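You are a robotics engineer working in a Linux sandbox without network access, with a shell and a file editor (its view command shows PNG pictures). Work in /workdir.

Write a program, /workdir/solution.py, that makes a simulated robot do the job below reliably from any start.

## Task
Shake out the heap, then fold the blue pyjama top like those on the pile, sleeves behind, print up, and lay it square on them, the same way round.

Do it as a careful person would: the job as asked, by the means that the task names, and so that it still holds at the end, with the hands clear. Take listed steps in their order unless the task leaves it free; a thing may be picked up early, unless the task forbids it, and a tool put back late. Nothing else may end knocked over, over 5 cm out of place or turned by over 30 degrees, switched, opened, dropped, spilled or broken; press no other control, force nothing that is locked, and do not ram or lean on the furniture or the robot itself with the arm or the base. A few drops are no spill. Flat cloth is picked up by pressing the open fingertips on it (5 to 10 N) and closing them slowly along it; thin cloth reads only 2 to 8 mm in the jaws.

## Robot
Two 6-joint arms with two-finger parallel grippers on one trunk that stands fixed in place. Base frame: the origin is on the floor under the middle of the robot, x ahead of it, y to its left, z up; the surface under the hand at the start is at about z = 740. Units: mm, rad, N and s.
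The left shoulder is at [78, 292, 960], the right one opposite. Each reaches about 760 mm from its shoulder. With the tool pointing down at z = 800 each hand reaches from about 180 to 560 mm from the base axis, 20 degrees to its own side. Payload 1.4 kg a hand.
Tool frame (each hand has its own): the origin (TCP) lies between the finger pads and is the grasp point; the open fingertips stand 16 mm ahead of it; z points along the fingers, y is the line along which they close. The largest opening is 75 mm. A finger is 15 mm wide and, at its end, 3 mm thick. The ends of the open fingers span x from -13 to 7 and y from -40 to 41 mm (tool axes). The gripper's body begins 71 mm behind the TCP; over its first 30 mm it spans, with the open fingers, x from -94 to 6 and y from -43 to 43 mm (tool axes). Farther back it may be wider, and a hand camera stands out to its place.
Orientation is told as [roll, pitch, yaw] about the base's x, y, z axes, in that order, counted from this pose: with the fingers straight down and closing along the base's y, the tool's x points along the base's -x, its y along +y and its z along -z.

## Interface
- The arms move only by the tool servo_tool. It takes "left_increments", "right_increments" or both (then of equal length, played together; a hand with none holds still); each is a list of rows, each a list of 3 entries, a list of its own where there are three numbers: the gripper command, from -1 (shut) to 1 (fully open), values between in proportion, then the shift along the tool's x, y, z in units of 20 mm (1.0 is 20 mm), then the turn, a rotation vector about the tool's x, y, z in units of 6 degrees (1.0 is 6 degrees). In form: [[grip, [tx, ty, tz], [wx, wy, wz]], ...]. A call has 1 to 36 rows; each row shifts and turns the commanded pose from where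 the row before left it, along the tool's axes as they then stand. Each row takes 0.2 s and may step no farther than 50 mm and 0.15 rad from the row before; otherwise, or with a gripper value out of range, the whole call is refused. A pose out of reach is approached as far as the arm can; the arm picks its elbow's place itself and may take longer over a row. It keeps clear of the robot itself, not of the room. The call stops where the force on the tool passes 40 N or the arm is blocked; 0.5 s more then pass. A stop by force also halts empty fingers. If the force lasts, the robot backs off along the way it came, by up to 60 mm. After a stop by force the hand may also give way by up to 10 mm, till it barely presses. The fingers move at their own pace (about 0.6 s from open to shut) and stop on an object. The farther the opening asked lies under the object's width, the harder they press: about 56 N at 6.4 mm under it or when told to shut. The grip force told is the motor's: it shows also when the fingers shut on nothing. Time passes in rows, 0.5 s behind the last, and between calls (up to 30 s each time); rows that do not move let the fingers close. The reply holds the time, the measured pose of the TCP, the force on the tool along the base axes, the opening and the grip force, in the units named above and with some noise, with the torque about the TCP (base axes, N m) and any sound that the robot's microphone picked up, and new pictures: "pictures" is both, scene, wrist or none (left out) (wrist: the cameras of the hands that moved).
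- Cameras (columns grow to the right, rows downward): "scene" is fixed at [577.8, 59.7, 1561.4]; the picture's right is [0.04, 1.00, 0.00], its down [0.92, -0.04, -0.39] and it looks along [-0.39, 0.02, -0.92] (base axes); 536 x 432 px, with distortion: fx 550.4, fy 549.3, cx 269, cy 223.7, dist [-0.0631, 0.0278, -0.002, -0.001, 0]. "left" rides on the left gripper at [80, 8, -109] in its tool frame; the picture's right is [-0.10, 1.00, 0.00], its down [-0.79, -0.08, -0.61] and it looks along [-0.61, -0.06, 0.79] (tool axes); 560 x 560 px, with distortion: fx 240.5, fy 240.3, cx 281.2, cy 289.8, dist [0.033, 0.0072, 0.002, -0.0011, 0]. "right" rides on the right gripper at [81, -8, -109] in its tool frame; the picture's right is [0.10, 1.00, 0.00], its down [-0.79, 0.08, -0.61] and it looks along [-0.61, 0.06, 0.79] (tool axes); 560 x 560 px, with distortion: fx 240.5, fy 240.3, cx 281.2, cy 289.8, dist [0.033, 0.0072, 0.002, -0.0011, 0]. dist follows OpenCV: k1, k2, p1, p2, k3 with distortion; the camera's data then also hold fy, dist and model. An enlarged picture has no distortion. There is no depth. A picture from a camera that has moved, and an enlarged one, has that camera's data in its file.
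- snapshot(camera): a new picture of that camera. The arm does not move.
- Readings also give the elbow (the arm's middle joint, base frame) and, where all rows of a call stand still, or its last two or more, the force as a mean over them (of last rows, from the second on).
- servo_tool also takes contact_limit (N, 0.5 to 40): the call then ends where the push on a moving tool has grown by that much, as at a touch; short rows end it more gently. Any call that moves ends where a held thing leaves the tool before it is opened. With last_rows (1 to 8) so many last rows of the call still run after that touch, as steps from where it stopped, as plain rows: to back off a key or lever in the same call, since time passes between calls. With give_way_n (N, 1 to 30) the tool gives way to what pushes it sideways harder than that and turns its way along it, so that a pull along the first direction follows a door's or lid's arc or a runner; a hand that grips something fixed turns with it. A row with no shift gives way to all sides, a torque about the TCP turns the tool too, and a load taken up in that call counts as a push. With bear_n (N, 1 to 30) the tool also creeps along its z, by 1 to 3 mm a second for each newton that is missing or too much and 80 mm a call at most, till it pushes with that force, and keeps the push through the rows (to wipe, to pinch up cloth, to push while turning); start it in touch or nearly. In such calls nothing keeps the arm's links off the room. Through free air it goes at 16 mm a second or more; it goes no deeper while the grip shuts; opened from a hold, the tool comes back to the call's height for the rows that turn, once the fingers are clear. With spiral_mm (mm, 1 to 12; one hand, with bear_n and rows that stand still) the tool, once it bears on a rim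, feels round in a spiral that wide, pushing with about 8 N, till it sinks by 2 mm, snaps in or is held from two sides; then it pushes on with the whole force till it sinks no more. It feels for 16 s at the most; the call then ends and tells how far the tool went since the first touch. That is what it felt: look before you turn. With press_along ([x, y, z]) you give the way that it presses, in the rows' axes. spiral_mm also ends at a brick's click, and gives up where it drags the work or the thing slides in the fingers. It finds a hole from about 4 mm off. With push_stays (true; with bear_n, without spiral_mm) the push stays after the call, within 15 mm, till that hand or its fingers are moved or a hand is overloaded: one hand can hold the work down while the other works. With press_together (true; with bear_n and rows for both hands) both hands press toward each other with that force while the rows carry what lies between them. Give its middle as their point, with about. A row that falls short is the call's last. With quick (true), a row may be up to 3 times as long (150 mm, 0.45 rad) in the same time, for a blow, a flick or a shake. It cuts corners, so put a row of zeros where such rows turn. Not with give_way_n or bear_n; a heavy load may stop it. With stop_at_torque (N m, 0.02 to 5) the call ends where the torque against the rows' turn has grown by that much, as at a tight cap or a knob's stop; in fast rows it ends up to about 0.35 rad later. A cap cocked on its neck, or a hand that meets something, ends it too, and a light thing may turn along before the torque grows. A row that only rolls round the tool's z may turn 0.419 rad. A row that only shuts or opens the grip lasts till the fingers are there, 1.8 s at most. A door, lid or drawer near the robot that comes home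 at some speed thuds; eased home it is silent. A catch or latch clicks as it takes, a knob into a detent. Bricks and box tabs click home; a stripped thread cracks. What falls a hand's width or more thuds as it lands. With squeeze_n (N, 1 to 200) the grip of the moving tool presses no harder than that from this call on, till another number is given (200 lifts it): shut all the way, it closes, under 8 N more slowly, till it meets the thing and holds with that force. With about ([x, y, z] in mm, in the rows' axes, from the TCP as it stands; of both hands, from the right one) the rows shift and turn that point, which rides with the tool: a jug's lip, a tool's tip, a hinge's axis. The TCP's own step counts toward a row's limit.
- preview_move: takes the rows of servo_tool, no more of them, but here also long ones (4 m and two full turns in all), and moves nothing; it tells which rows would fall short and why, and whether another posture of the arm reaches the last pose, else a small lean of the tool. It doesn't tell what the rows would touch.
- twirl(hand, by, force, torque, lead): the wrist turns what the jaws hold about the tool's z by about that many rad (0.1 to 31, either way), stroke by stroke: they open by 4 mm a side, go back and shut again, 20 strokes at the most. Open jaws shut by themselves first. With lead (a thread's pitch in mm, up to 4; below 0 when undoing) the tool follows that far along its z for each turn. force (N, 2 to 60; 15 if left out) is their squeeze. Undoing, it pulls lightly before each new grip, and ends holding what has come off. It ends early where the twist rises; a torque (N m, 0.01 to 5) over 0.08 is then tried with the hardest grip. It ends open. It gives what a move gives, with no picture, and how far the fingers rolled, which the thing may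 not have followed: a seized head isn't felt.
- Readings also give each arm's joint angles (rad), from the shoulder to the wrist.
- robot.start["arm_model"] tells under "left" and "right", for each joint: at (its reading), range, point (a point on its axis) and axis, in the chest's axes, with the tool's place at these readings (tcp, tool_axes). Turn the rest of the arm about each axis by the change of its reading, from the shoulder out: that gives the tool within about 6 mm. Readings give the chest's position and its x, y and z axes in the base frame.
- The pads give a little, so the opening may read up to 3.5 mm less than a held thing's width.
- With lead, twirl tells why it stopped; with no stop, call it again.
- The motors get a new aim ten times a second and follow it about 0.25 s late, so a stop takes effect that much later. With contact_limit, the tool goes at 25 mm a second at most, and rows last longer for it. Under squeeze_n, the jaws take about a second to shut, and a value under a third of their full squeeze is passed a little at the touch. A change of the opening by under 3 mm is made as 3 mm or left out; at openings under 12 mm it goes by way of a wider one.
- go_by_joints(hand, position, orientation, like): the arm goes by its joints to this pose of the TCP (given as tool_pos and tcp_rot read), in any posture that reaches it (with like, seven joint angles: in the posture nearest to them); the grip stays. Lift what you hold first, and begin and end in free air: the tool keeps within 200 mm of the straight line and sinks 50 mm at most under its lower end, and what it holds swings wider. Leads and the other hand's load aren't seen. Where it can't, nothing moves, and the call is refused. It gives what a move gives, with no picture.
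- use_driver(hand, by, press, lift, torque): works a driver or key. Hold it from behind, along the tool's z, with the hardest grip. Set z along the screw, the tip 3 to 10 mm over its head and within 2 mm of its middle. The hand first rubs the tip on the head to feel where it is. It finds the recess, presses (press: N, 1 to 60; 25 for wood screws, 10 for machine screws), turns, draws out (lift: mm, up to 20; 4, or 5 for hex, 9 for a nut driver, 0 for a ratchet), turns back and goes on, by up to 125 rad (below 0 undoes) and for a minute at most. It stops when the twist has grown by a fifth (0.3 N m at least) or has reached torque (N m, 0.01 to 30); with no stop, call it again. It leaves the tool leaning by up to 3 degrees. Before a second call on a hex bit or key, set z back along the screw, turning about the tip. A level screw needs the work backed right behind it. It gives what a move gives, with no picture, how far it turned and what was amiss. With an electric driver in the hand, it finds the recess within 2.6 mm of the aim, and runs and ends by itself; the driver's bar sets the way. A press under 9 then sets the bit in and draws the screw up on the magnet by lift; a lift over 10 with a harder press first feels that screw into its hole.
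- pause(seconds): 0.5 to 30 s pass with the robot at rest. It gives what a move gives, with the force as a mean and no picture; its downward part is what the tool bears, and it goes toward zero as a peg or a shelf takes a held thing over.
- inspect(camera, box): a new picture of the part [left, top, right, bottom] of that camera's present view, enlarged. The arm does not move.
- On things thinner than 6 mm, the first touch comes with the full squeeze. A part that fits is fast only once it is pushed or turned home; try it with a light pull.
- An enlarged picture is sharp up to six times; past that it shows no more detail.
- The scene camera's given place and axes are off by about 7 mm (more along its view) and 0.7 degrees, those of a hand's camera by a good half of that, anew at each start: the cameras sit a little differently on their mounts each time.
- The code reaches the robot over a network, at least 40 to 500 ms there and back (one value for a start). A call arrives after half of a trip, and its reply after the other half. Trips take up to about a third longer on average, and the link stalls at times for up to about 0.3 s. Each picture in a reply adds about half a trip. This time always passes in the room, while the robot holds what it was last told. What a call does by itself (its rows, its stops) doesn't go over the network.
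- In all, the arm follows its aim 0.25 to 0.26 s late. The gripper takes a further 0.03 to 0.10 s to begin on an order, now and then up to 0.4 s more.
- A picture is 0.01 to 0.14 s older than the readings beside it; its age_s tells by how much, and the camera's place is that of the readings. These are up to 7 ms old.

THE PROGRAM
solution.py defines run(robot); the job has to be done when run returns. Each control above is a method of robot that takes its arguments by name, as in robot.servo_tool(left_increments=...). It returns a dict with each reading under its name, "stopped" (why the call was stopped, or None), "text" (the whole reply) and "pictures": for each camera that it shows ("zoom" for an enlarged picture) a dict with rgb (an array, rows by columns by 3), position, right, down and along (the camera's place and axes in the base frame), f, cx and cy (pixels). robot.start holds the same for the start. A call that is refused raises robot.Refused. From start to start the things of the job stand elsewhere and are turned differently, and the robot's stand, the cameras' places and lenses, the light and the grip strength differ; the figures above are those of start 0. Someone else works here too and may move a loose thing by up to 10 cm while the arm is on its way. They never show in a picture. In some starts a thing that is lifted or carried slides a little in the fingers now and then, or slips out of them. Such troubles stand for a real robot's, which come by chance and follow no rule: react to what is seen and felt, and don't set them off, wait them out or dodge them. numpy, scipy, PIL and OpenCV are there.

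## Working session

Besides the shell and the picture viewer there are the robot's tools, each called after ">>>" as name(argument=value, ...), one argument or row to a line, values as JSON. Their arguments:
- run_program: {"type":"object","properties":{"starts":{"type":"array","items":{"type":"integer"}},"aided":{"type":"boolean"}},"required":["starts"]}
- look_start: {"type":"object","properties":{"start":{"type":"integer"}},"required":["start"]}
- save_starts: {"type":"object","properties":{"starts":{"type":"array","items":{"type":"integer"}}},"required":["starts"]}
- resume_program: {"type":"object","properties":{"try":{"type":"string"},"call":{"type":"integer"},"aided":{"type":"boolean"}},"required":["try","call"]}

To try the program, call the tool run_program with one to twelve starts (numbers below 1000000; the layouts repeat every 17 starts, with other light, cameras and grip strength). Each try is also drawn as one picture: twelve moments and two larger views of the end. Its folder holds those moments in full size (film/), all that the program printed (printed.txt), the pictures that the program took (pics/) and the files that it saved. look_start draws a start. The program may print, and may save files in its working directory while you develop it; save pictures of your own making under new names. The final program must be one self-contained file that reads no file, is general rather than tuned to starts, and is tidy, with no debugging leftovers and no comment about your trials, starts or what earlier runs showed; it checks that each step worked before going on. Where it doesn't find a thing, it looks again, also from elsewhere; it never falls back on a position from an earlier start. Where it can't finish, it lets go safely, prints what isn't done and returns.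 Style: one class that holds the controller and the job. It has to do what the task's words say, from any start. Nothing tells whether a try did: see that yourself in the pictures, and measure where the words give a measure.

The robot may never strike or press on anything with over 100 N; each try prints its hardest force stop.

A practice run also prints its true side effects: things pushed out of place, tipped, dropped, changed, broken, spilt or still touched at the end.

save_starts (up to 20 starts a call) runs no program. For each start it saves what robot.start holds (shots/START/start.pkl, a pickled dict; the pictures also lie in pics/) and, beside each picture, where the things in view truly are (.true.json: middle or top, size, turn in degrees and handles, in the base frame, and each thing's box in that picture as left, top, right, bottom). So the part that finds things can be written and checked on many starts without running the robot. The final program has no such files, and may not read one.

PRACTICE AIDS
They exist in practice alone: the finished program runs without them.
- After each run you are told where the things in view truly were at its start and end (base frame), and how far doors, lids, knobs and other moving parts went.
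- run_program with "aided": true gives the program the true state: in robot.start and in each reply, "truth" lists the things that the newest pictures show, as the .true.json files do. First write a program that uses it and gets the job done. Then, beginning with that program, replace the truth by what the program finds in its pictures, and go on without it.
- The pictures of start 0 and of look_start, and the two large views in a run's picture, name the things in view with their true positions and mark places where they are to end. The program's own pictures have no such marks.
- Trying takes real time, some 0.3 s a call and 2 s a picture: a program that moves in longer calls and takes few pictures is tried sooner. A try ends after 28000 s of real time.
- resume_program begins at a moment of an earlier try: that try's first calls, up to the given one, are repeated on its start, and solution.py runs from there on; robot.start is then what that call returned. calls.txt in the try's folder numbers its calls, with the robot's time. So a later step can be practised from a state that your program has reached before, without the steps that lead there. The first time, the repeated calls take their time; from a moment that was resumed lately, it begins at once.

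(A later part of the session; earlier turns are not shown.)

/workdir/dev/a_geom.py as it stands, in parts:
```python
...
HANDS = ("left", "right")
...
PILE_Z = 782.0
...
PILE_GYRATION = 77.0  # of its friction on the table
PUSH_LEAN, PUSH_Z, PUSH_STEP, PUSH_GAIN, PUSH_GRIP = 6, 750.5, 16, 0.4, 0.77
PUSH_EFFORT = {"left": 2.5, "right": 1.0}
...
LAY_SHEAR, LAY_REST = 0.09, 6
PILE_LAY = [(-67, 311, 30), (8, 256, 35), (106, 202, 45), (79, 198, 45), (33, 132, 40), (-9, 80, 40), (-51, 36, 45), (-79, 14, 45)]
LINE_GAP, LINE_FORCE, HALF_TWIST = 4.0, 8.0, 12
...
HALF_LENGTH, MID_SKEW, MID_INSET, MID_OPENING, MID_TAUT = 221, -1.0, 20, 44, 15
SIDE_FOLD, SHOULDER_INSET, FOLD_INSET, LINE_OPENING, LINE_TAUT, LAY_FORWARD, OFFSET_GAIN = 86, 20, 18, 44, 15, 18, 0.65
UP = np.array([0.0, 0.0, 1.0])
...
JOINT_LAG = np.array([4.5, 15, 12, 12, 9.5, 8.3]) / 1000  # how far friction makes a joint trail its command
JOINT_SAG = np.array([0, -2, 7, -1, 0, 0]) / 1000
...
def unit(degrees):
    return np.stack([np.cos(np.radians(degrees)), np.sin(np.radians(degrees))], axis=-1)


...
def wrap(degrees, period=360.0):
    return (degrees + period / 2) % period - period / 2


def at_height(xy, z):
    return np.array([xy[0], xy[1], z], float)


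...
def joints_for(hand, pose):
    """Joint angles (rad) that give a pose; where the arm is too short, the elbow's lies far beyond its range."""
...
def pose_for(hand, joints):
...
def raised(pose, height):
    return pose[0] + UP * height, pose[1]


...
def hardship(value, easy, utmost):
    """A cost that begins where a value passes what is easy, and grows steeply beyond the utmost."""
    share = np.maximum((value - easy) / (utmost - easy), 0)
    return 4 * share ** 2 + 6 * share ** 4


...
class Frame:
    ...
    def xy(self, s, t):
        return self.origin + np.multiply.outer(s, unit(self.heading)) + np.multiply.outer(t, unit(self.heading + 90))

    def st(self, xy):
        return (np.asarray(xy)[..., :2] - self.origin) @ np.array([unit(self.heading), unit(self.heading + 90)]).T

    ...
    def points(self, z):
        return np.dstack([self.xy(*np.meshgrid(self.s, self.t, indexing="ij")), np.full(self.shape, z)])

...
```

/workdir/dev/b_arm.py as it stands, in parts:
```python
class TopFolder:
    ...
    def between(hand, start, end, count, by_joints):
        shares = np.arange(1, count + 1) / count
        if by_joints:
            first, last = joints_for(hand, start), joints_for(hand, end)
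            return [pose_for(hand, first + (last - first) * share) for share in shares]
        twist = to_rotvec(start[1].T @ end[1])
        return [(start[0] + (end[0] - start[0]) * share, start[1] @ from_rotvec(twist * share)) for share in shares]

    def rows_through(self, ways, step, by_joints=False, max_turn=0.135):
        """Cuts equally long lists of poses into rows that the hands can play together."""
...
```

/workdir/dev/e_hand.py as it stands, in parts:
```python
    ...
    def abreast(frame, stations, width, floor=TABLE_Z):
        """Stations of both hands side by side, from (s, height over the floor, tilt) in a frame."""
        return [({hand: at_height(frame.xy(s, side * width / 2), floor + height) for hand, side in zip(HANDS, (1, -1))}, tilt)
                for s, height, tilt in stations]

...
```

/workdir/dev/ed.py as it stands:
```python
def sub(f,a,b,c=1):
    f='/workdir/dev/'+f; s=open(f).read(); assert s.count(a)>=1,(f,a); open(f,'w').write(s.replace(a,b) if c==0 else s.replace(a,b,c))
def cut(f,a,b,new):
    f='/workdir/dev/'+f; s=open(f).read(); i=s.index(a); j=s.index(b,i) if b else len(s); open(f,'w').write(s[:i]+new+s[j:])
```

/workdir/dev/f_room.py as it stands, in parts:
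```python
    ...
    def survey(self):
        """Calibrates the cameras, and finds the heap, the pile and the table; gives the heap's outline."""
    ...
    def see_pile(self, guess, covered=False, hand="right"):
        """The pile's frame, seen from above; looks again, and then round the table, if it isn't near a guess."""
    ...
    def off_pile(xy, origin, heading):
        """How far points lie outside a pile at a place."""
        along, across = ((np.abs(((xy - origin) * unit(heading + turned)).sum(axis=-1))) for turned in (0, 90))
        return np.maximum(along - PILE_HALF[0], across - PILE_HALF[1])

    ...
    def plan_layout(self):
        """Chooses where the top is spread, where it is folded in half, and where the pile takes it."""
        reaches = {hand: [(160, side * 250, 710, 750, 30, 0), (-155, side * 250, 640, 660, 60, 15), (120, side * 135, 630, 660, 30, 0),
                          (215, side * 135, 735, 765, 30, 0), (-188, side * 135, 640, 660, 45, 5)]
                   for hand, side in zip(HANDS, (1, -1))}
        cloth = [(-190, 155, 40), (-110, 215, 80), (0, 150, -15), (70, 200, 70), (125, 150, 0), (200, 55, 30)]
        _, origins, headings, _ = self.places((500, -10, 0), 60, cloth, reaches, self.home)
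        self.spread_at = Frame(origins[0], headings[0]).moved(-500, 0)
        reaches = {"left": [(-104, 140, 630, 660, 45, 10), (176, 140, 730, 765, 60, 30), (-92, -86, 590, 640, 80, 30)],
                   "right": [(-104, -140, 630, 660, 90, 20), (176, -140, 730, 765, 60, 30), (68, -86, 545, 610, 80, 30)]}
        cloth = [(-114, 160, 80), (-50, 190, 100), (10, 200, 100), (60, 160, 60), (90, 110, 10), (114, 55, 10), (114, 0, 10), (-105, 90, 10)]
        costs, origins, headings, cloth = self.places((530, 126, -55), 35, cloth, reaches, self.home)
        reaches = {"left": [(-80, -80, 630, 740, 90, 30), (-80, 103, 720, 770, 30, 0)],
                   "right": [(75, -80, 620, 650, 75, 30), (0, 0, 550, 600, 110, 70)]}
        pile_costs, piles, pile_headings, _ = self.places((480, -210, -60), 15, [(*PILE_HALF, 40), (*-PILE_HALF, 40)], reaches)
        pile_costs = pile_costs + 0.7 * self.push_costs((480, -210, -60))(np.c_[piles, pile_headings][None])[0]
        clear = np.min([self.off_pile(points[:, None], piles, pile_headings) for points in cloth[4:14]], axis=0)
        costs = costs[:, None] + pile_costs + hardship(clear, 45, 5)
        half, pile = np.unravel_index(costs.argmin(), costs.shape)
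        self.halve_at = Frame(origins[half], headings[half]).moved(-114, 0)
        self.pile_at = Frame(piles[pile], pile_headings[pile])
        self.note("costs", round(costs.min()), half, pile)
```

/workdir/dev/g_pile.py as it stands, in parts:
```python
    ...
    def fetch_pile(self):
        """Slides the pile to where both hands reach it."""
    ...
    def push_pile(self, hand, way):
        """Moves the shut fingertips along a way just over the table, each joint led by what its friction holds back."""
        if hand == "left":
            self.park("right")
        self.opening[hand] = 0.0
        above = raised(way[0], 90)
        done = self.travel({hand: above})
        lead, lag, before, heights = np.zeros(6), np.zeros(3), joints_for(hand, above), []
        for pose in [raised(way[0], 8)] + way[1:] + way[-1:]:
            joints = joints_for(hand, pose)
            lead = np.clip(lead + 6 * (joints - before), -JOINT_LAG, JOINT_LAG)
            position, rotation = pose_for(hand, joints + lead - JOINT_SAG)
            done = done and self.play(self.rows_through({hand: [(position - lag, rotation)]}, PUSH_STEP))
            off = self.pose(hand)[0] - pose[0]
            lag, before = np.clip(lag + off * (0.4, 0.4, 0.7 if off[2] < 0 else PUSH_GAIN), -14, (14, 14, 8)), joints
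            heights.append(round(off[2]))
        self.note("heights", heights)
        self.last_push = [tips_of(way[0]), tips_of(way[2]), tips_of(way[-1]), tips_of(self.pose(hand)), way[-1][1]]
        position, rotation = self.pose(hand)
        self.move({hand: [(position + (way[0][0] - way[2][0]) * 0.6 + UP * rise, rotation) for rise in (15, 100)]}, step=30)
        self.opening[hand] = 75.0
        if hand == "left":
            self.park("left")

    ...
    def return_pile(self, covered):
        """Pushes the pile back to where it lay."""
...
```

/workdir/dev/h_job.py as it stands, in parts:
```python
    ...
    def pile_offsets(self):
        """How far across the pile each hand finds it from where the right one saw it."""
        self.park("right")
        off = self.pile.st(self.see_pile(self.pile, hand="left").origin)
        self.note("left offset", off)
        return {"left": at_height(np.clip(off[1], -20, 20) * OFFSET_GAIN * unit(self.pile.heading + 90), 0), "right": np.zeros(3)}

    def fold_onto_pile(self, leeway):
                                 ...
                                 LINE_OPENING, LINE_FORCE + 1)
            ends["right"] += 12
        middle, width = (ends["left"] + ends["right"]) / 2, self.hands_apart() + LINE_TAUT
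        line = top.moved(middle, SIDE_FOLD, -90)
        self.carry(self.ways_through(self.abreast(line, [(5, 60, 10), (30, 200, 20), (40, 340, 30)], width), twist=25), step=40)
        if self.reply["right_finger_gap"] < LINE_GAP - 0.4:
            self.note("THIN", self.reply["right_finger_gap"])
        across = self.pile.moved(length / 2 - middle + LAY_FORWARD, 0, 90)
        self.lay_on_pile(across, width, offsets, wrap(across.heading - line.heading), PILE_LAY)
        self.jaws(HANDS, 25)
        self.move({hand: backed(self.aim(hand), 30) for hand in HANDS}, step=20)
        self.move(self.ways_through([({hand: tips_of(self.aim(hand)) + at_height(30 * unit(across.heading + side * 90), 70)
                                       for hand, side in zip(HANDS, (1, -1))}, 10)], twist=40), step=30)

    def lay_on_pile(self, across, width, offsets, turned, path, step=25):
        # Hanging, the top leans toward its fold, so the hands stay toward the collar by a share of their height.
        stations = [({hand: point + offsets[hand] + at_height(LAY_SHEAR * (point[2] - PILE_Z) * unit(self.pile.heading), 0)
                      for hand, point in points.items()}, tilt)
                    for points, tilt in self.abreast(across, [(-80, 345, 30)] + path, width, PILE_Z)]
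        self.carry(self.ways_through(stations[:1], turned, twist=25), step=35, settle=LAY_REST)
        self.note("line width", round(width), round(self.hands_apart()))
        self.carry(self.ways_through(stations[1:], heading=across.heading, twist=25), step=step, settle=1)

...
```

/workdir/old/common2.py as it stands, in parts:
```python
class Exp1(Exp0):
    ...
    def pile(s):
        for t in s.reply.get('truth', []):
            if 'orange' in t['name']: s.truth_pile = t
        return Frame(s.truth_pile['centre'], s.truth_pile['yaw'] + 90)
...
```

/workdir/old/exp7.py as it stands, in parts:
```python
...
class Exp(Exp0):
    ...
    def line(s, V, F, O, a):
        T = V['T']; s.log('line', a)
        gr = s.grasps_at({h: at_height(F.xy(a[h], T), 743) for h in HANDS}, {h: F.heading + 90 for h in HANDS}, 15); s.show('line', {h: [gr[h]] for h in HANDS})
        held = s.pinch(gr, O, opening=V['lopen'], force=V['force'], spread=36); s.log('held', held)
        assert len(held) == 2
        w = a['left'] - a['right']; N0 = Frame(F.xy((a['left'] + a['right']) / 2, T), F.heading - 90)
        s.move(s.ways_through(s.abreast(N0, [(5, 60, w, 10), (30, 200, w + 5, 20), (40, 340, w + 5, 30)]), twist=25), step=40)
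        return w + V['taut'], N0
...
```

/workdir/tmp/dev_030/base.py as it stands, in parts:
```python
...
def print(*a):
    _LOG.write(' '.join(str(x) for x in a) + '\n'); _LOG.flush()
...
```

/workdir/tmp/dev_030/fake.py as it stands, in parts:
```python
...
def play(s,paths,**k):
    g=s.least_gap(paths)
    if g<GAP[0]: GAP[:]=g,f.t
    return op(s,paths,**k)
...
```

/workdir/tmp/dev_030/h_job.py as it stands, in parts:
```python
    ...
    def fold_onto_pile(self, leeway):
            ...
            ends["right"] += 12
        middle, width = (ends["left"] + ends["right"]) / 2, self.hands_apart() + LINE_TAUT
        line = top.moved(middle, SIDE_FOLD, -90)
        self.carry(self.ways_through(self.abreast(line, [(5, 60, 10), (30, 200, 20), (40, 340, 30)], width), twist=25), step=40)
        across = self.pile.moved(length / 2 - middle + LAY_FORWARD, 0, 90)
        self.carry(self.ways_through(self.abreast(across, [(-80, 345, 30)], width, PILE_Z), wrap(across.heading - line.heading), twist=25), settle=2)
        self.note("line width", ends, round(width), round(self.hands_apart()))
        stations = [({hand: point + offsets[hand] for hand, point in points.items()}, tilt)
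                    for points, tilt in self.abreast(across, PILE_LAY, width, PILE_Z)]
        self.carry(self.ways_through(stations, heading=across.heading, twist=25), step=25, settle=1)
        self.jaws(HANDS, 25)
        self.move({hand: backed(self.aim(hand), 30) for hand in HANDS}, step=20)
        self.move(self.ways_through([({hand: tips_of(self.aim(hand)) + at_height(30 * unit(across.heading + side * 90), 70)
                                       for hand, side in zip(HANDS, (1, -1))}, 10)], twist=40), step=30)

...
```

```bash
cd /workdir && cat tmp/pushsim.py; cat dev/off.py; cat dev/fake.py; sed -n '/SCORE/,$p' runs/032_start17/log.txt | cut -c1-200 | head -70
```

```text
exec(open('/workdir/dev/off.py').read())
LY=pickle.load(open('tmp/layouts.pkl','rb')); rng=np.random.default_rng(int(sys.argv[2]))
for k in eval(sys.argv[1]):
    s,d=revive(f'tmp/sv{k}.pkl'); s.table=LY[k]['table']; h=LY[k]['home']; s.home=Frame(h,h[2]); t0=time.time(); s.plan_layout(); s.pile=s.pile_at; costs=s.pushes_home=s.push_costs([*s.pile.origin,s.pile.heading]); t1=time.time()-t0; print(k,'pile',s.pile_at.origin,round(s.pile_at.heading),'half',s.halve_at.xy(114,0),round(s.halve_at.heading))
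    pw=s.push_way; last=[]
    def rec(*a): last.append(a); return pw(*a)
    s.push_way=rec
    for rep in range(3):
      P=s.pile_at.moved(*rng.normal(0,(12,12,6))); log=[]
      for n in range(20):
        M=Frame(P.origin+rng.normal(0,4,2),P.heading+rng.normal(0,2)); last.clear(); p=s.next_push(M,[])
        if not p: log.append(f'end({len(last)})'); break
        hd,a,b,nrm=last[-1]; x=np.r_[P.origin,P.heading]; side=round(wrap(nrm-x[2])/90)%4; rho=rng.uniform(62,95); beta=rng.uniform(.1,.5); e=rng.normal(0,4,2); prev=None
        for q in np.r_[np.linspace(a-40*unit(nrm),a,8),np.linspace(a,b,30)]+e:
            n_=unit(x[2]+90*side); t=unit(x[2]+90*side+90); r=q-x[:2]; pen=r@n_+PILE_HALF[side%2]+2
            if pen>0 and prev is not None:
                v=q-prev; v=v*min(1,pen/max(v@n_,1e-6)); J=np.array([-r@t,r@n_]); F=np.linalg.solve(np.eye(2)+np.outer(J,J)/rho**2+np.diag([0,beta]),[pen,v@t]); x[:2]+=F[0]*n_+F[1]*t; x[2]+=np.degrees(J@F/rho**2)
            prev=q
        P=Frame(x,x[2])
        log.append(f"{'L'*(hd=='left')}{len(last)-1 or ''}:{np.linalg.norm(b-a):.0f}>{np.linalg.norm(P.origin-s.home.origin):.0f}/{wrap(P.heading-s.home.heading):.0f}")
      print(k,'%.1f'%costs(np.array([[[*s.pile.origin,s.pile.heading]]]))[0,0],len(log)-1,' '.join(log),'cpu',round(t1))
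import sys, glob, pickle, time, os; sys.path.insert(0,'/workdir/dev')
from vis import grid, label, save
src=''.join(open(f).read() for f in sorted(glob.glob('/workdir/dev/[a-y]_*.py'))); exec(compile(src,'core','exec'))
np.set_printoptions(precision=1, suppress=True, linewidth=200)
def revive(path):
    d=pickle.load(open(glob.glob(path)[0],'rb')); s=TopFolder.__new__(TopFolder); s.seat_error={h:np.zeros(3) for h in HANDS}; s.__dict__.update({k:Frame(*v[1:]) if isinstance(v,tuple) and v[:1]==('F',) else v for k,v in d['state'].items()}); s.note=lambda *a:None
    for v in d['views']: v['rgb']=v['rgb'].astype(np.float32)
    return s,d
def plane(box,res,z):
    X,Y=np.meshgrid(np.arange(box[1],box[0],-res),np.arange(box[3],box[2],-res),indexing='ij'); return np.stack([X,Y,np.full(X.shape,z)],-1).astype(float)
def mosaic(s,views,box,res,z=740):
    P=plane(box,res,z); acc=np.zeros(P.shape); W=np.zeros(P.shape[:2])
    for v in views:
        u,w=s.project(v,P); im=cv2.remap(v['rgb'],u,w,cv2.INTER_LINEAR)*190
        ok=cv2.erode(((v['rgb'].max(-1)>0.36)|(v['rgb'].max(-1)>1.5*v['rgb'].min(-1)+0.02)).astype(np.uint8),np.ones((5,5)))
        ok=cv2.remap(ok,u,w,cv2.INTER_NEAREST)*1e9/np.linalg.norm(P-v['position'],axis=-1)**3
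        acc+=im*ok[...,None]; W+=ok
    return (acc/np.maximum(W,1e-6)[...,None]).clip(0,255).astype(np.uint8)

def u8(v): return (v['rgb']*190).clip(0,255).astype(np.uint8)
def top(s,v,box,res,z=742): return cv2.remap(u8(v),*s.project(v,plane(box,res,z)),cv2.INTER_LINEAR)
def px(p,box,res): return (int(round((box[3]-p[1])/res)),int(round((box[1]-p[0])/res)))
"""dry run of solution.py against a kinematic stand-in with recorded pictures (catches crashes only)"""
import sys, os, pickle, numpy as np
from scipy.spatial.transform import Rotation as Rot
N=int(sys.argv[1]); d=f'/workdir/tmp/dry_start{N}'; os.makedirs(d,exist_ok=True); os.chdir(d)
G={}; exec(compile(open('/workdir/solution.py').read(),'solution.py','exec'),G)
import cv2
st=pickle.load(open(f'/workdir/shots/{N%17}/start.pkl','rb')); R0=np.diag([-1.,1,-1])
class Fake:
    class Refused(Exception): pass
    def __init__(s):
        s.start=st; s.p={h:(np.array(st[h+'_tool_pos']),Rot.from_euler('xyz',st[h+'_tcp_rot']).as_matrix()@R0) for h in ('left','right')}; s.t=0; s.g=dict(left=75,right=75)
    def rep(s,cams=()):
        r=dict(st,text='',stopped=None,t=s.t,pictures={c:st['pictures'][c] for c in cams},truth=[])
        for h,(p,R) in s.p.items(): r[h+'_tool_pos']=p.tolist(); r[h+'_tcp_rot']=Rot.from_matrix(R@R0).as_euler('xyz').tolist(); r[h+'_finger_gap']=max(3,s.g[h])
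        return r
    def servo_tool(s,pictures=None,quick=False,**k):
        for h in s.p:
            rows=k.get(h+'_increments')
            if not rows: continue
            assert len(rows)<=36; p,R=s.p[h]
            for g,t,w in rows:
                assert np.linalg.norm(t)*20<=(150 if quick else 50) and np.linalg.norm(w)*np.radians(6)<=(.45 if quick else .15),(t,w)
                p=p+R@np.array(t)*20; R=R@Rot.from_rotvec(np.array(w)*np.radians(6)).as_matrix(); s.g[h]=(g+1)*37.5
                q=G['joints_for'](h,(p,R))
                if q is None or (q<G['JOINT_MIN']).any() or (q>G['JOINT_MAX']).any(): print('ROW OUT',s.t,h,p.round(),None if q is None else q.round(2))
            s.p[h]=p,R; n=len(rows)
        s.t+=n*.2+.5
        return s.rep(dict(both=('scene','left','right'),wrist=('left','right'),scene=('scene',)).get(pictures,()))
    def snapshot(s,camera): return s.rep([camera])

LY=pickle.load(open('/workdir/tmp/layouts.pkl','rb'))[N%17]; Frame=G['Frame']; E=G['Exp']; W=dict(pile=Frame(LY['home'],LY['home'][2]))
def shape(F,f):
    g=Frame(F.xy(200,0),0,(-500,500),(-500,500)); a,b=F.st(g.points(0)).transpose(2,0,1); return G['Outline'](g,f(a,b),744,[None])
shirt=lambda a,b:((a>np.maximum(0.53*(abs(b)-53),0))&(a<410)&(abs(b)<153))|((a>90)&(a<180)&(abs(b)<220))
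def survey(s):
    s.table=LY['table']; s.home=s.pile=W['pile']; s.room_yaw=0; s.look_down(s.home.origin); g=Frame(LY['heap'].mean(0),0); m=np.zeros(g.shape,np.uint8)
    cv2.fillConvexPoly(m,cv2.convexHull(((g.st(LY['heap'])+400)/2)[:,::-1].astype(np.int32)),1); W['heap']=m; W['g']=g; return G['Outline'](g,m>0,744,[None])
def find_top(s,views,z=0):
    import inspect; s.views=views
    if inspect.stack()[1].function=='cuff_grasps':
        g=W['g']; p=G['tips_of'](W['drop']); cv2.line(W['heap'],(200,200),tuple(((g.st(p)+400)/2)[::-1].astype(int).tolist()),1,12); return G['Outline'](g,W['heap']>0,744,[None])
    return shape(s.spread_at,lambda a,b:(a>350)&(a<630)&(abs(b)<152))
def see_top(s,guess,at,z): s.views=s.look(guess.xy(at,0)); return shape(guess,shirt if at>150 else lambda a,b:shirt(a,b)&(a<226)),guess
def see_pile(s,near,covered=False,hand='right'): s.look_down(near.origin,hand); return W['pile']
def wrapm(name,after):
    old=getattr(E,name)
    def f(s,*a,**k): r=old(s,*a,**k); after(s,r,*a); return r
    setattr(E,name,f)
wrapm('draw_pile',lambda s,r,p,goal:W.update(pile=goal)); wrapm('next_push',lambda s,r,*a:r and W.update(pile=r[2])); wrapm('let_go',lambda s,r,*a:W.update(drop=s.aim('left')))
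E.survey=survey; E.find_top=find_top; E.see_top=see_top; E.see_pile=see_pile; E.print_frame=lambda s,v,g,*a:g if v else None; E.locate=lambda s,v:v; E.find_lines=lambda s,v:v; E.outline_shift=lambda s,*a:(np.zeros(2),1.); E.dump=lambda *a,**k:None
op=E.play; GAP=[999,0]
def play(s,paths,**k):
    g=s.least_gap(paths)
    if g<GAP[0]: GAP[:]=g,f.t
    return op(s,paths,**k)
E.play=play
f=Fake(); G['run'](f); L=open('log.txt').read().split('\n'); print(N,'t',round(f.t),'gap',np.round(GAP),'pushes',sum(l.startswith('push to') for l in L),[l for l in L if l.startswith('EXC')])
SCORE corners [[112, -93], [120, 88], [-107, 86], [-99, -90]] neck [87.  6.] top 822.0 own [[111, 38], [103, -43], [13, 18], [-23, -35]]
t 203.2 real 860  | l [ 290  300 1090] e[6 0 2] F[ 2 -1  2] g25.0
t 206.7 real 867  | r [ 433 -237 1024] e[-1  1  3] F[-4 -2 -3] g25.0
pile score 0.85 511
PILE right true [ 492. -236.] -53.0 seen [-7.  -5.6] -2 green [-4.6  2.2] -3.0
score corners [[112, -93], [120, 88], [-107, 86], [-99, -90]] neck [87.  6.] top 822.0 own [[111, 38], [103, -43], [13, 18], [-23, -35]]
pile at [ 476.6 -229.5] -53 off [-44.6 282.4] -49
push to right [ 552.8 -274.2] -23
t 209.9 real 870  | r [ 318 -145  856] e[-3  3 -2] F[3 2 0] g0.0
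t 211.8 real 872  | r [ 316 -147  769] e[1 5 5] F[0 0 2] g0.0
t 212.9 real 873  | r [ 333 -163  761] e[-1  5  5] F[-1  1  4] g0.0
t 214.0 real 876  | r [ 354 -170  763] e[-7 -1  2] F[-2 -2  1] g0.0
t 215.1 real 883  | r [ 369 -194  770] e[-4  3  0] F[2 3 0] g0.0
t 216.4 real 897  | r [ 386 -222  769] e[-2  5  4] F[0 3 2] g0.0
t 217.7 real 910  | r [ 402 -251  767] e[-1  8  8] F[2 3 5] g0.0
t 219.0 real 921  | r [ 421 -278  759] e[ 2 10 16] F[-5  2  9] g0.0
t 219.9 real 926  | r [ 418 -280  757] e[ 7 11 18] F[-3  4 13] g0.0
heights [0, 0, -1, 3, 6, 8, 8, 8]
t 221.6 real 932  | r [ 406 -255  875] e[-1  2 -6] F[ 0 -1 -3] g0.0
t 223.5 real 934  | r [ 477 -278 1034] e[-1  4  6] F[-4  0 -2] g74.9
pile score 0.86 492
PILE right true [ 571. -278.] -29.0 seen [-11.4  -5.7] -1 green [-12.2   3.5] -6.0
score corners [[119, -89], [123, 89], [-105, 85], [-93, -90]] neck [91.  9.] top 822.0 own [[115, 41], [109, -39], [17, 19], [-17, -35]]
pile at [ 550.4 -276.3] -28 off [ 32.7 241.6] -24
push to right [ 541.  -160.9] 10
t 226.7 real 937  | r [ 556 -439  857] e[-3  1  6] F[-7  3 -1] g0.0
t 228.6 real 938  | r [ 554 -439  765] e[ 2 -2 13] F[ 6 -2  2] g0.0
t 229.7 real 939  | r [ 559 -418  761] e[ 1 -1  7] F[-3  1  0] g0.0
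t 230.8 real 941  | r [ 563 -400  762] e[1 0 5] F[ 6 -3  0] g0.0
t 232.3 real 956  | r [ 578 -370  760] e[-2 -6  5] F[10 -3 -2] g0.0
t 233.6 real 972  | r [ 587 -335  762] e[-4 -9  0] F[-6  0  0] g0.0
t 234.7 real 982  | r [ 597 -306  765] e[-4 -6  0] F[12 -3 -1] g0.0
t 236.1 real 996  | r [ 607 -273  766] e[-3 -8 -1] F[12 -2 -1] g0.0
t 237.2 real 1005  | r [ 616 -243  767] e[-3 -7 -1] F[1 0 0] g0.0
t 238.1 real 1008  | r [ 616 -244  767] e[-3 -6 -1] F[-3 -1 -1] g0.0
heights [3, 2, 1, -1, -4, -1, -1, 0, 0]
t 239.8 real 1011  | r [ 607 -273  867] e[ -7   1 -10] F[-7  1 -3] g0.0
t 241.9 real 1014  | r [ 453 -186 1038] e[-2 -3 -2] F[ 0  0 -1] g74.9
pile score 0.85 475
PILE right true [ 565. -164.] 15.0 seen [-14.2   8.9] 1 green [-6.2  7.9] -6.0
score corners [[-94, -87], [120, -87], [122, 93], [-105, 87]] neck [90. 12.] top 822.0 own [[114, 44], [108, -36], [16, 22], [-18, -31]]
pile at [ 542.8 -164. ] 18 off [ 16.1 353. ] 23
push to right [ 559.3 -251.9] 18
t 245.9 real 1018  | r [505 -29 857] e[-2  0  9] F[10  6  3] g0.0
t 247.8 real 1019  | r [503 -30 765] e[ 0  2 10] F[-4 -4  1] g0.0
t 248.9 real 1019  | r [512 -48 763] e[0 5 6] F[-11  -7   1] g0.0
t 250.0 real 1023  | r [518 -69 761] e[1 5 8] F[1 0 1] g0.0
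t 251.1 real 1034  | r [ 525 -100  761] e[ 1 12  8] F[0 2 1] g0.0
t 252.4 real 1048  | r [ 529 -132  760] e[-1 11  1] F[ 6  5 -1] g0.0
t 253.5 real 1058  | r [ 534 -162  763] e[-2 10  0] F[-9 -4  0] g0.0
t 254.4 real 1065  | r [ 534 -162  766] e[-2  9  0] F[-6 -2  0] g0.0
heights [0, 2, 3, 3, -5, -3, -1]
t 256.3 real 1074  | r [ 523 -131  866] e[-2 -3 -7] F[10  4  1] g0.0
t 258.4 real 1076  | r [ 468 -261 1038] e[3 0 1] F[3 1 1] g75.1
pile score 0.83 496
PILE right true [ 581. -252.] 14.0 seen [-17.2   5.5] 1 green [-5.6 10.7] -6.0
score corners [[-94, -88], [119, -88], [121, 92], [-105, 87]] neck [90. 11.] top 822.0 own [[114, 44], [108, -36], [16, 21], [-17, -33]]
pile at [ 556.7 -255.6] 17 off [ 37.2 262.8] 21
push to right [ 525.5 -358.3] -4
t 262.0 real 1079  | r [583 -96 852] e[-2  1  5] F[-6 -6  2] g0.0
t 263.9 real 1081  | r [581 -97 760] e[-2  1  8] F[5 4 0] g0.0
t 265.6 real 1082  | r [ 595 -118  780] e[-3  0 -4] F[-8 -4  0] g0.0
t 266.7 real 1085  | r [ 596 -138  776] e[-3  1 -7] F[10  5 -2] g0.0
t 268.0 real 1098  | r [ 595 -173  776] e[-2  9 -6] F[10  4 -1] g0.0
t 269.1 real 1111  | r [ 591 -204  774] e[ 2 10 -4] F[ 9  4 -2] g0.0
t 270.4 real 1130  | r [ 588 -240  771] e[-1 10 -4] F[ 0  0 -1] g0.0
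t 271.6 real 1140  | r [ 586 -269  769] e[1 6 4] F[-17  -2   1] g0.0
t 272.4 real 1145  | r [ 586 -268  766] e[3 5 7] F[-4  0  2] g0.0
heights [-2, 9, 2, 3, 3, 0, 6, 7]
t 274.2 real 1154  | r [ 583 -238  871] e[ -2   0 -12] F[-5 -1 -3] g0.0
```

```bash
cd /workdir && cat > tmp/e.py <<'EOF'
exec(open('/workdir/dev/ed.py').read())
sub('a_geom.py','PUSH_LEAN, PUSH_Z, PUSH_STEP, PUSH_GAIN, PUSH_GRIP = 6, 750.5, 16, 0.4, 0.77','PUSH_LEAN, PUSH_Z, PUSH_LEG, PUSH_GAIN, PUSH_GRIP, PUSH_LEAD = 6, 747, 17, 0.8, 0.77, 0.5')
sub('a_geom.py','PILE_LAY = [(-67, 311, 30), (8, 256, 35), (106, 202, 45), (79, 198, 45), (33, 132, 40), (-9, 80, 40), (-51, 36, 45), (-79, 14, 45)]',
 'PILE_LAY = [(-80, 345, 30), (-55, 305, 30), (5, 245, 35), (50, 200, 40), (100, 172, 45), (145, 163, 45), (100, 188, 45), (77, 184, 45),\n            (33, 132, 40), (-9, 80, 40), (-51, 36, 45), (-79, 14, 45)]')
sub('a_geom.py','86, 20, 18, 44, 15, 18, 0.65','86, 20, 18, 44, 15, 21, 0.9')
sub('h_job.py','''        off = self.pile.st(self.see_pile(self.pile, hand="left").origin)
        self.note("left offset", off)
        return {"left": at_height(np.clip(off[1], -20, 20) * OFFSET_GAIN * unit(self.pile.heading + 90), 0), "right": np.zeros(3)}''',
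'''        s, t = OFFSET_GAIN * np.clip(self.pile.st(self.see_pile(self.pile, hand="left").origin), -20, 20)
        return {hand: at_height(self.pile.xy(s, across) - self.pile.origin, 0) for hand, across in zip(HANDS, (t, 0))}''')
sub('h_job.py','wrap(across.heading - line.heading), PILE_LAY)','wrap(across.heading - line.heading))')
sub('h_job.py','def lay_on_pile(self, across, width, offsets, turned, path, step=25):','def lay_on_pile(self, across, width, offsets, turned):')
sub('h_job.py','self.abreast(across, [(-80, 345, 30)] + path, width, PILE_Z)','self.abreast(across, PILE_LAY, width, PILE_Z)')
sub('h_job.py','twist=25), step=step, settle=1)','twist=25), step=25, settle=1)')
sub('f_room.py','''        clear = np.min([self.off_pile(points[:, None], piles, pile_headings) for points in cloth[4:14]], axis=0)
        costs = costs[:, None] + pile_costs + hardship(clear, 45, 5)
''','''        clear = [self.off_pile(points[:, None], piles, pile_headings).min(axis=0) for points in cloth[4:14].transpose(1, 0, 2)]
        costs = costs[:, None] + pile_costs + hardship(np.array(clear, np.float32), 45, 5)
''')
sub('f_room.py','(-80, 103, 720, 770, 30, 0)','(-80, 140, 750, 800, 30, 0)')
sub('g_pile.py','''        for pose in [raised(way[0], 8)] + way[1:] + way[-1:]:
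            joints = joints_for(hand, pose)
            lead = np.clip(lead + 6 * (joints - before), -JOINT_LAG, JOINT_LAG)
            position, rotation = pose_for(hand, joints + lead - JOINT_SAG)
            done = done and self.play(self.rows_through({hand: [(position - lag, rotation)]}, PUSH_STEP))
            off = self.pose(hand)[0] - pose[0]
            lag, before = np.clip(lag + off * (0.4, 0.4, 0.7 if off[2] < 0 else PUSH_GAIN), -14, (14, 14, 8)), joints
''','''        legs = [pose for start, end in zip(way, way[1:])
                for pose in self.between(hand, start, end, int(np.linalg.norm(end[0] - start[0]) / PUSH_LEG + 0.6) or 1, False)]
        for pose in [raised(way[0], 10), raised(way[0], 3)] + legs + way[-1:]:
            joints = joints_for(hand, pose)
            lead = np.clip(lead + 6 * (joints - before), -JOINT_LAG, JOINT_LAG)
            position, rotation = pose_for(hand, joints + PUSH_LEAD * lead - JOINT_SAG)
            done = done and self.play(self.rows_through({hand: [(position - lag, rotation)]}, 24))
            off = self.pose(hand)[0] - pose[0]
            lag, before = np.clip(lag + off * (0.3, 0.3, PUSH_GAIN), -16, (16, 16, 14)), joints
''')
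EOF
python3 tmp/e.py
cat > dev/exp20.py <<'EOF'
class Exp(Dev):
    def work(s):
        s.survey(); s.plan_layout(); s.fetch_pile(); s.return_pile(False)
VAR = {}
for i, k in enumerate([34, 37, 38, 39, 40, 42, 44, 45, 46, 47, 48, 49]):
    VAR[k] = [dict(PUSH_LEAD=0.0), dict(PUSH_LEAD=0.6), dict(PUSH_LEAD=0.0, PUSH_Z=744.5), dict(PUSH_LEAD=0.6, PUSH_Z=744.5)][i % 4]
EOF
bash dev/mk.sh exp20; OMP_NUM_THREADS=1 /usr/bin/time -v python3 dev/fake.py 34 2>&1 | grep -E 'Maximum res|Elapsed|^34|Error|ROW'
```

```text
(no output)
```

```bash
cd /workdir && cat > tmp/mem.py <<'EOF'
import resource,sys,runpy,time
sys.argv=sys.argv[1:]; t=time.time()
try: runpy.run_path(sys.argv[0],run_name='__main__')
finally: print('maxrss MB',resource.getrusage(resource.RUSAGE_SELF).ru_maxrss//1024,'time',round(time.time()-t))
EOF
OMP_NUM_THREADS=1 python3 tmp/mem.py dev/fake.py 34 2>&1 | tail
```

```text
34 t 82 gap [123.   0.] pushes 4 []
maxrss MB 239 time 11
```

>>> run_program(
  starts=[34,37,38,39,40,42,44,45,46,47,48,49],
  aided=true,
)

```text
start 34: the program ran to its end; ended at 195 s after 106 calls; force stops 0; side effects: none; picture: runs/041_start34/film.png
truly, at the start (base frame, mm): blue pyjama top middle [461.0, 95.0, 771.0], its own corners (two of the hem, then the upper outer ends) [[383.0, 87.0, 741.0], [456.0, 97.0, 742.0], [514.0, -6.0, 741.0], [406.0, 169.0, 741.0]], the middle of its top edge [546.0, 72.0, 745.0], 20% lying open
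truly, at the end (base frame, mm): blue pyjama top middle [461.0, 95.0, 771.0], its own corners (two of the hem, then the upper outer ends) [[383.0, 87.0, 741.0], [456.0, 97.0, 742.0], [514.0, -6.0, 741.0], [406.0, 169.0, 741.0]], the middle of its top edge [546.0, 72.0, 745.0], 20% lying open; folded orange pyjama top middle [542.0, -527.0, 771.0], turned -100.0 degrees; folded green pyjama top middle [544.0, -530.0, 750.0], turned -104.0 degrees

start 37: the program ran to its end; ended at 231 s after 163 calls; force stops 0; side effects: none; picture: runs/041_start37/film.png
truly, at the start (base frame, mm): blue pyjama top middle [360.0, 139.0, 771.0], its own corners (two of the hem, then the upper outer ends) [[291.0, 101.0, 741.0], [354.0, 139.0, 742.0], [447.0, 66.0, 741.0], [280.0, 186.0, 741.0]], the middle of its top edge [447.0, 151.0, 745.0], 21% lying open
truly, at the end (base frame, mm): blue pyjama top middle [360.0, 139.0, 771.0], its own corners (two of the hem, then the upper outer ends) [[291.0, 101.0, 741.0], [354.0, 139.0, 742.0], [447.0, 66.0, 741.0], [280.0, 186.0, 741.0]], the middle of its top edge [447.0, 151.0, 745.0], 21% lying open; folded orange pyjama top middle [385.0, -512.0, 771.0], turned -121.0 degrees; folded green pyjama top middle [383.0, -511.0, 750.0], turned -125.0 degrees

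start 38: the program ran to its end; ended at 263 s after 175 calls; force stops 0; side effects: none; picture: runs/041_start38/film.png
truly, at the start (base frame, mm): blue pyjama top middle [475.0, 56.0, 771.0], its own corners (two of the hem, then the upper outer ends) [[398.0, 42.0, 741.0], [470.0, 58.0, 742.0], [536.0, -40.0, 741.0], [414.0, 126.0, 741.0]], the middle of its top edge [562.0, 40.0, 745.0], 21% lying open
truly, at the end (base frame, mm): blue pyjama top middle [475.0, 56.0, 771.0], its own corners (two of the hem, then the upper outer ends) [[398.0, 42.0, 741.0], [470.0, 58.0, 742.0], [536.0, -40.0, 741.0], [414.0, 126.0, 741.0]], the middle of its top edge [562.0, 40.0, 745.0], 21% lying open; folded orange pyjama top middle [437.0, -601.0, 771.0], turned -110.0 degrees; folded green pyjama top middle [436.0, -599.0, 750.0], turned -113.0 degrees

start 39: the program ran to its end; ended at 255 s after 186 calls; force stops 0; side effects: none; picture: runs/041_start39/film.png
truly, at the start (base frame, mm): blue pyjama top middle [436.0, 78.0, 771.0], its own corners (two of the hem, then the upper outer ends) [[358.0, 70.0, 741.0], [431.0, 80.0, 742.0], [488.0, -23.0, 741.0], [381.0, 153.0, 741.0]], the middle of its top edge [521.0, 55.0, 745.0], 20% lying open
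truly, at the end (base frame, mm): blue pyjama top middle [436.0, 78.0, 770.0], its own corners (two of the hem, then the upper outer ends) [[358.0, 70.0, 741.0], [431.0, 80.0, 742.0], [486.0, -24.0, 741.0], [381.0, 153.0, 741.0]], the middle of its top edge [522.0, 54.0, 745.0], 21% lying open; folded orange pyjama top middle [348.0, -697.0, 771.0], turned -99.0 degrees; folded green pyjama top middle [347.0, -702.0, 750.0], turned -101.0 degrees

start 40: the program ran to its end; ended at 334 s after 226 calls; force stops 0; side effects: none; picture: runs/041_start40/film.png
truly, at the start (base frame, mm): blue pyjama top middle [521.0, 175.0, 771.0], its own corners (two of the hem, then the upper outer ends) [[443.0, 182.0, 741.0], [516.0, 178.0, 742.0], [553.0, 66.0, 741.0], [481.0, 259.0, 741.0]], the middle of its top edge [600.0, 136.0, 745.0], 21% lying open
truly, at the end (base frame, mm): blue pyjama top middle [521.0, 175.0, 771.0], its own corners (two of the hem, then the upper outer ends) [[443.0, 182.0, 741.0], [516.0, 178.0, 742.0], [553.0, 66.0, 741.0], [481.0, 259.0, 741.0]], the middle of its top edge [600.0, 136.0, 745.0], 21% lying open; folded orange pyjama top middle [462.0, -460.0, 771.0], turned -95.0 degrees; folded green pyjama top middle [458.0, -464.0, 750.0], turned -95.0 degrees

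start 42: the program ran to its end; ended at 148 s after 85 calls; force stops 0; side effects: none; picture: runs/041_start42/film.png
truly, at the start (base frame, mm): blue pyjama top middle [493.0, 34.0, 771.0], its own corners (two of the hem, then the upper outer ends) [[421.0, 4.0, 741.0], [488.0, 35.0, 742.0], [572.0, -48.0, 741.0], [420.0, 90.0, 741.0]], the middle of its top edge [582.0, 36.0, 745.0], 21% lying open
truly, at the end (base frame, mm): blue pyjama top middle [493.0, 34.0, 771.0], its own corners (two of the hem, then the upper outer ends) [[421.0, 4.0, 741.0], [488.0, 35.0, 742.0], [573.0, -48.0, 741.0], [420.0, 90.0, 741.0]], the middle of its top edge [582.0, 36.0, 745.0], 21% lying open; folded orange pyjama top middle [512.0, -567.0, 771.0], turned -66.0 degrees; folded green pyjama top middle [505.0, -570.0, 750.0], turned -68.0 degrees

start 44: the program ran to its end; ended at 165 s after 103 calls; force stops 1, the hardest at 40 N; side effects: none; picture: runs/041_start44/film.png
truly, at the start (base frame, mm): blue pyjama top middle [433.0, 95.0, 771.0], its own corners (two of the hem, then the upper outer ends) [[355.0, 85.0, 741.0], [427.0, 97.0, 742.0], [487.0, -5.0, 741.0], [376.0, 168.0, 741.0]], the middle of its top edge [519.0, 74.0, 745.0], 20% lying open
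truly, at the end (base frame, mm): blue pyjama top middle [433.0, 95.0, 771.0], its own corners (two of the hem, then the upper outer ends) [[355.0, 85.0, 741.0], [427.0, 97.0, 742.0], [487.0, -5.0, 741.0], [376.0, 168.0, 741.0]], the middle of its top edge [519.0, 74.0, 745.0], 20% lying open; folded orange pyjama top middle [562.0, -644.0, 771.0], turned -73.0 degrees; folded green pyjama top middle [566.0, -634.0, 750.0], turned -77.0 degrees

start 45: the program ran to its end; ended at 176 s after 114 calls; force stops 1, the hardest at 40 N; side effects: none; picture: runs/041_start45/film.png
truly, at the start (base frame, mm): blue pyjama top middle [452.0, 57.0, 771.0], its own corners (two of the hem, then the upper outer ends) [[374.0, 61.0, 741.0], [447.0, 60.0, 742.0], [489.0, -50.0, 741.0], [409.0, 140.0, 741.0]], the middle of its top edge [533.0, 22.0, 745.0], 21% lying open
truly, at the end (base frame, mm): blue pyjama top middle [451.0, 57.0, 770.0], its own corners (two of the hem, then the upper outer ends) [[374.0, 61.0, 741.0], [447.0, 60.0, 742.0], [489.0, -50.0, 741.0], [409.0, 140.0, 741.0]], the middle of its top edge [533.0, 21.0, 745.0], 21% lying open; folded orange pyjama top middle [449.0, -610.0, 771.0], turned -68.0 degrees; folded green pyjama top middle [442.0, -601.0, 750.0], turned -80.0 degrees

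start 46: the program ran to its end; ended at 145 s after 95 calls; force stops 0; side effects: none; picture: runs/041_start46/film.png
truly, at the start (base frame, mm): blue pyjama top middle [547.0, 114.0, 771.0], its own corners (two of the hem, then the upper outer ends) [[469.0, 103.0, 741.0], [541.0, 116.0, 742.0], [603.0, 16.0, 741.0], [488.0, 186.0, 741.0]], the middle of its top edge [633.0, 95.0, 745.0], 20% lying open
truly, at the end (base frame, mm): blue pyjama top middle [547.0, 114.0, 771.0], its own corners (two of the hem, then the upper outer ends) [[469.0, 103.0, 741.0], [541.0, 116.0, 742.0], [603.0, 16.0, 741.0], [488.0, 186.0, 741.0]], the middle of its top edge [633.0, 95.0, 745.0], 20% lying open; folded orange pyjama top middle [508.0, -567.0, 771.0], turned -108.0 degrees; folded green pyjama top middle [509.0, -567.0, 750.0], turned -108.0 degrees

start 47: the program ran to its end; ended at 193 s after 125 calls; force stops 1, the hardest at 40 N; side effects: none; picture: runs/041_start47/film.png
truly, at the start (base frame, mm): blue pyjama top middle [455.0, 94.0, 771.0], its own corners (two of the hem, then the upper outer ends) [[377.0, 92.0, 741.0], [450.0, 96.0, 742.0], [499.0, -11.0, 741.0], [407.0, 173.0, 741.0]], the middle of its top edge [538.0, 63.0, 745.0], 21% lying open
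truly, at the end (base frame, mm): blue pyjama top middle [454.0, 92.0, 770.0], its own corners (two of the hem, then the upper outer ends) [[377.0, 93.0, 741.0], [450.0, 96.0, 742.0], [494.0, -12.0, 741.0], [407.0, 173.0, 741.0]], the middle of its top edge [538.0, 61.0, 745.0], 21% lying open; folded orange pyjama top middle [518.0, -610.0, 771.0], turned -73.0 degrees; folded green pyjama top middle [521.0, -607.0, 750.0], turned -77.0 degrees

start 48: the program ran to its end; ended at 176 s after 109 calls; force stops 0; side effects: none; picture: runs/041_start48/film.png
truly, at the start (base frame, mm): blue pyjama top middle [373.0, 100.0, 771.0], its own corners (two of the hem, then the upper outer ends) [[295.0, 90.0, 741.0], [367.0, 102.0, 742.0], [428.0, 1.0, 741.0], [315.0, 173.0, 741.0]], the middle of its top edge [459.0, 79.0, 745.0], 20% lying open
truly, at the end (base frame, mm): blue pyjama top middle [373.0, 100.0, 771.0], its own corners (two of the hem, then the upper outer ends) [[295.0, 90.0, 741.0], [367.0, 102.0, 742.0], [428.0, 1.0, 741.0], [315.0, 173.0, 741.0]], the middle of its top edge [459.0, 79.0, 745.0], 20% lying open; folded orange pyjama top middle [495.0, -675.0, 771.0], turned -109.0 degrees; folded green pyjama top middle [494.0, -675.0, 750.0], turned -112.0 degrees

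start 49: the program ran to its end; ended at 256 s after 173 calls; force stops 1, the hardest at 40 N; side effects: none; picture: runs/041_start49/film.png
truly, at the start (base frame, mm): blue pyjama top middle [399.0, 142.0, 771.0], its own corners (two of the hem, then the upper outer ends) [[324.0, 163.0, 741.0], [395.0, 146.0, 742.0], [411.0, 29.0, 741.0], [375.0, 232.0, 741.0]], the middle of its top edge [470.0, 90.0, 745.0], 20% lying open
truly, at the end (base frame, mm): blue pyjama top middle [399.0, 142.0, 771.0], its own corners (two of the hem, then the upper outer ends) [[324.0, 163.0, 741.0], [395.0, 146.0, 742.0], [411.0, 29.0, 741.0], [375.0, 232.0, 741.0]], the middle of its top edge [470.0, 90.0, 745.0], 20% lying open; folded orange pyjama top middle [430.0, -650.0, 771.0], turned -112.0 degrees; folded green pyjama top middle [429.0, -649.0, 750.0], turned -115.0 degrees
```

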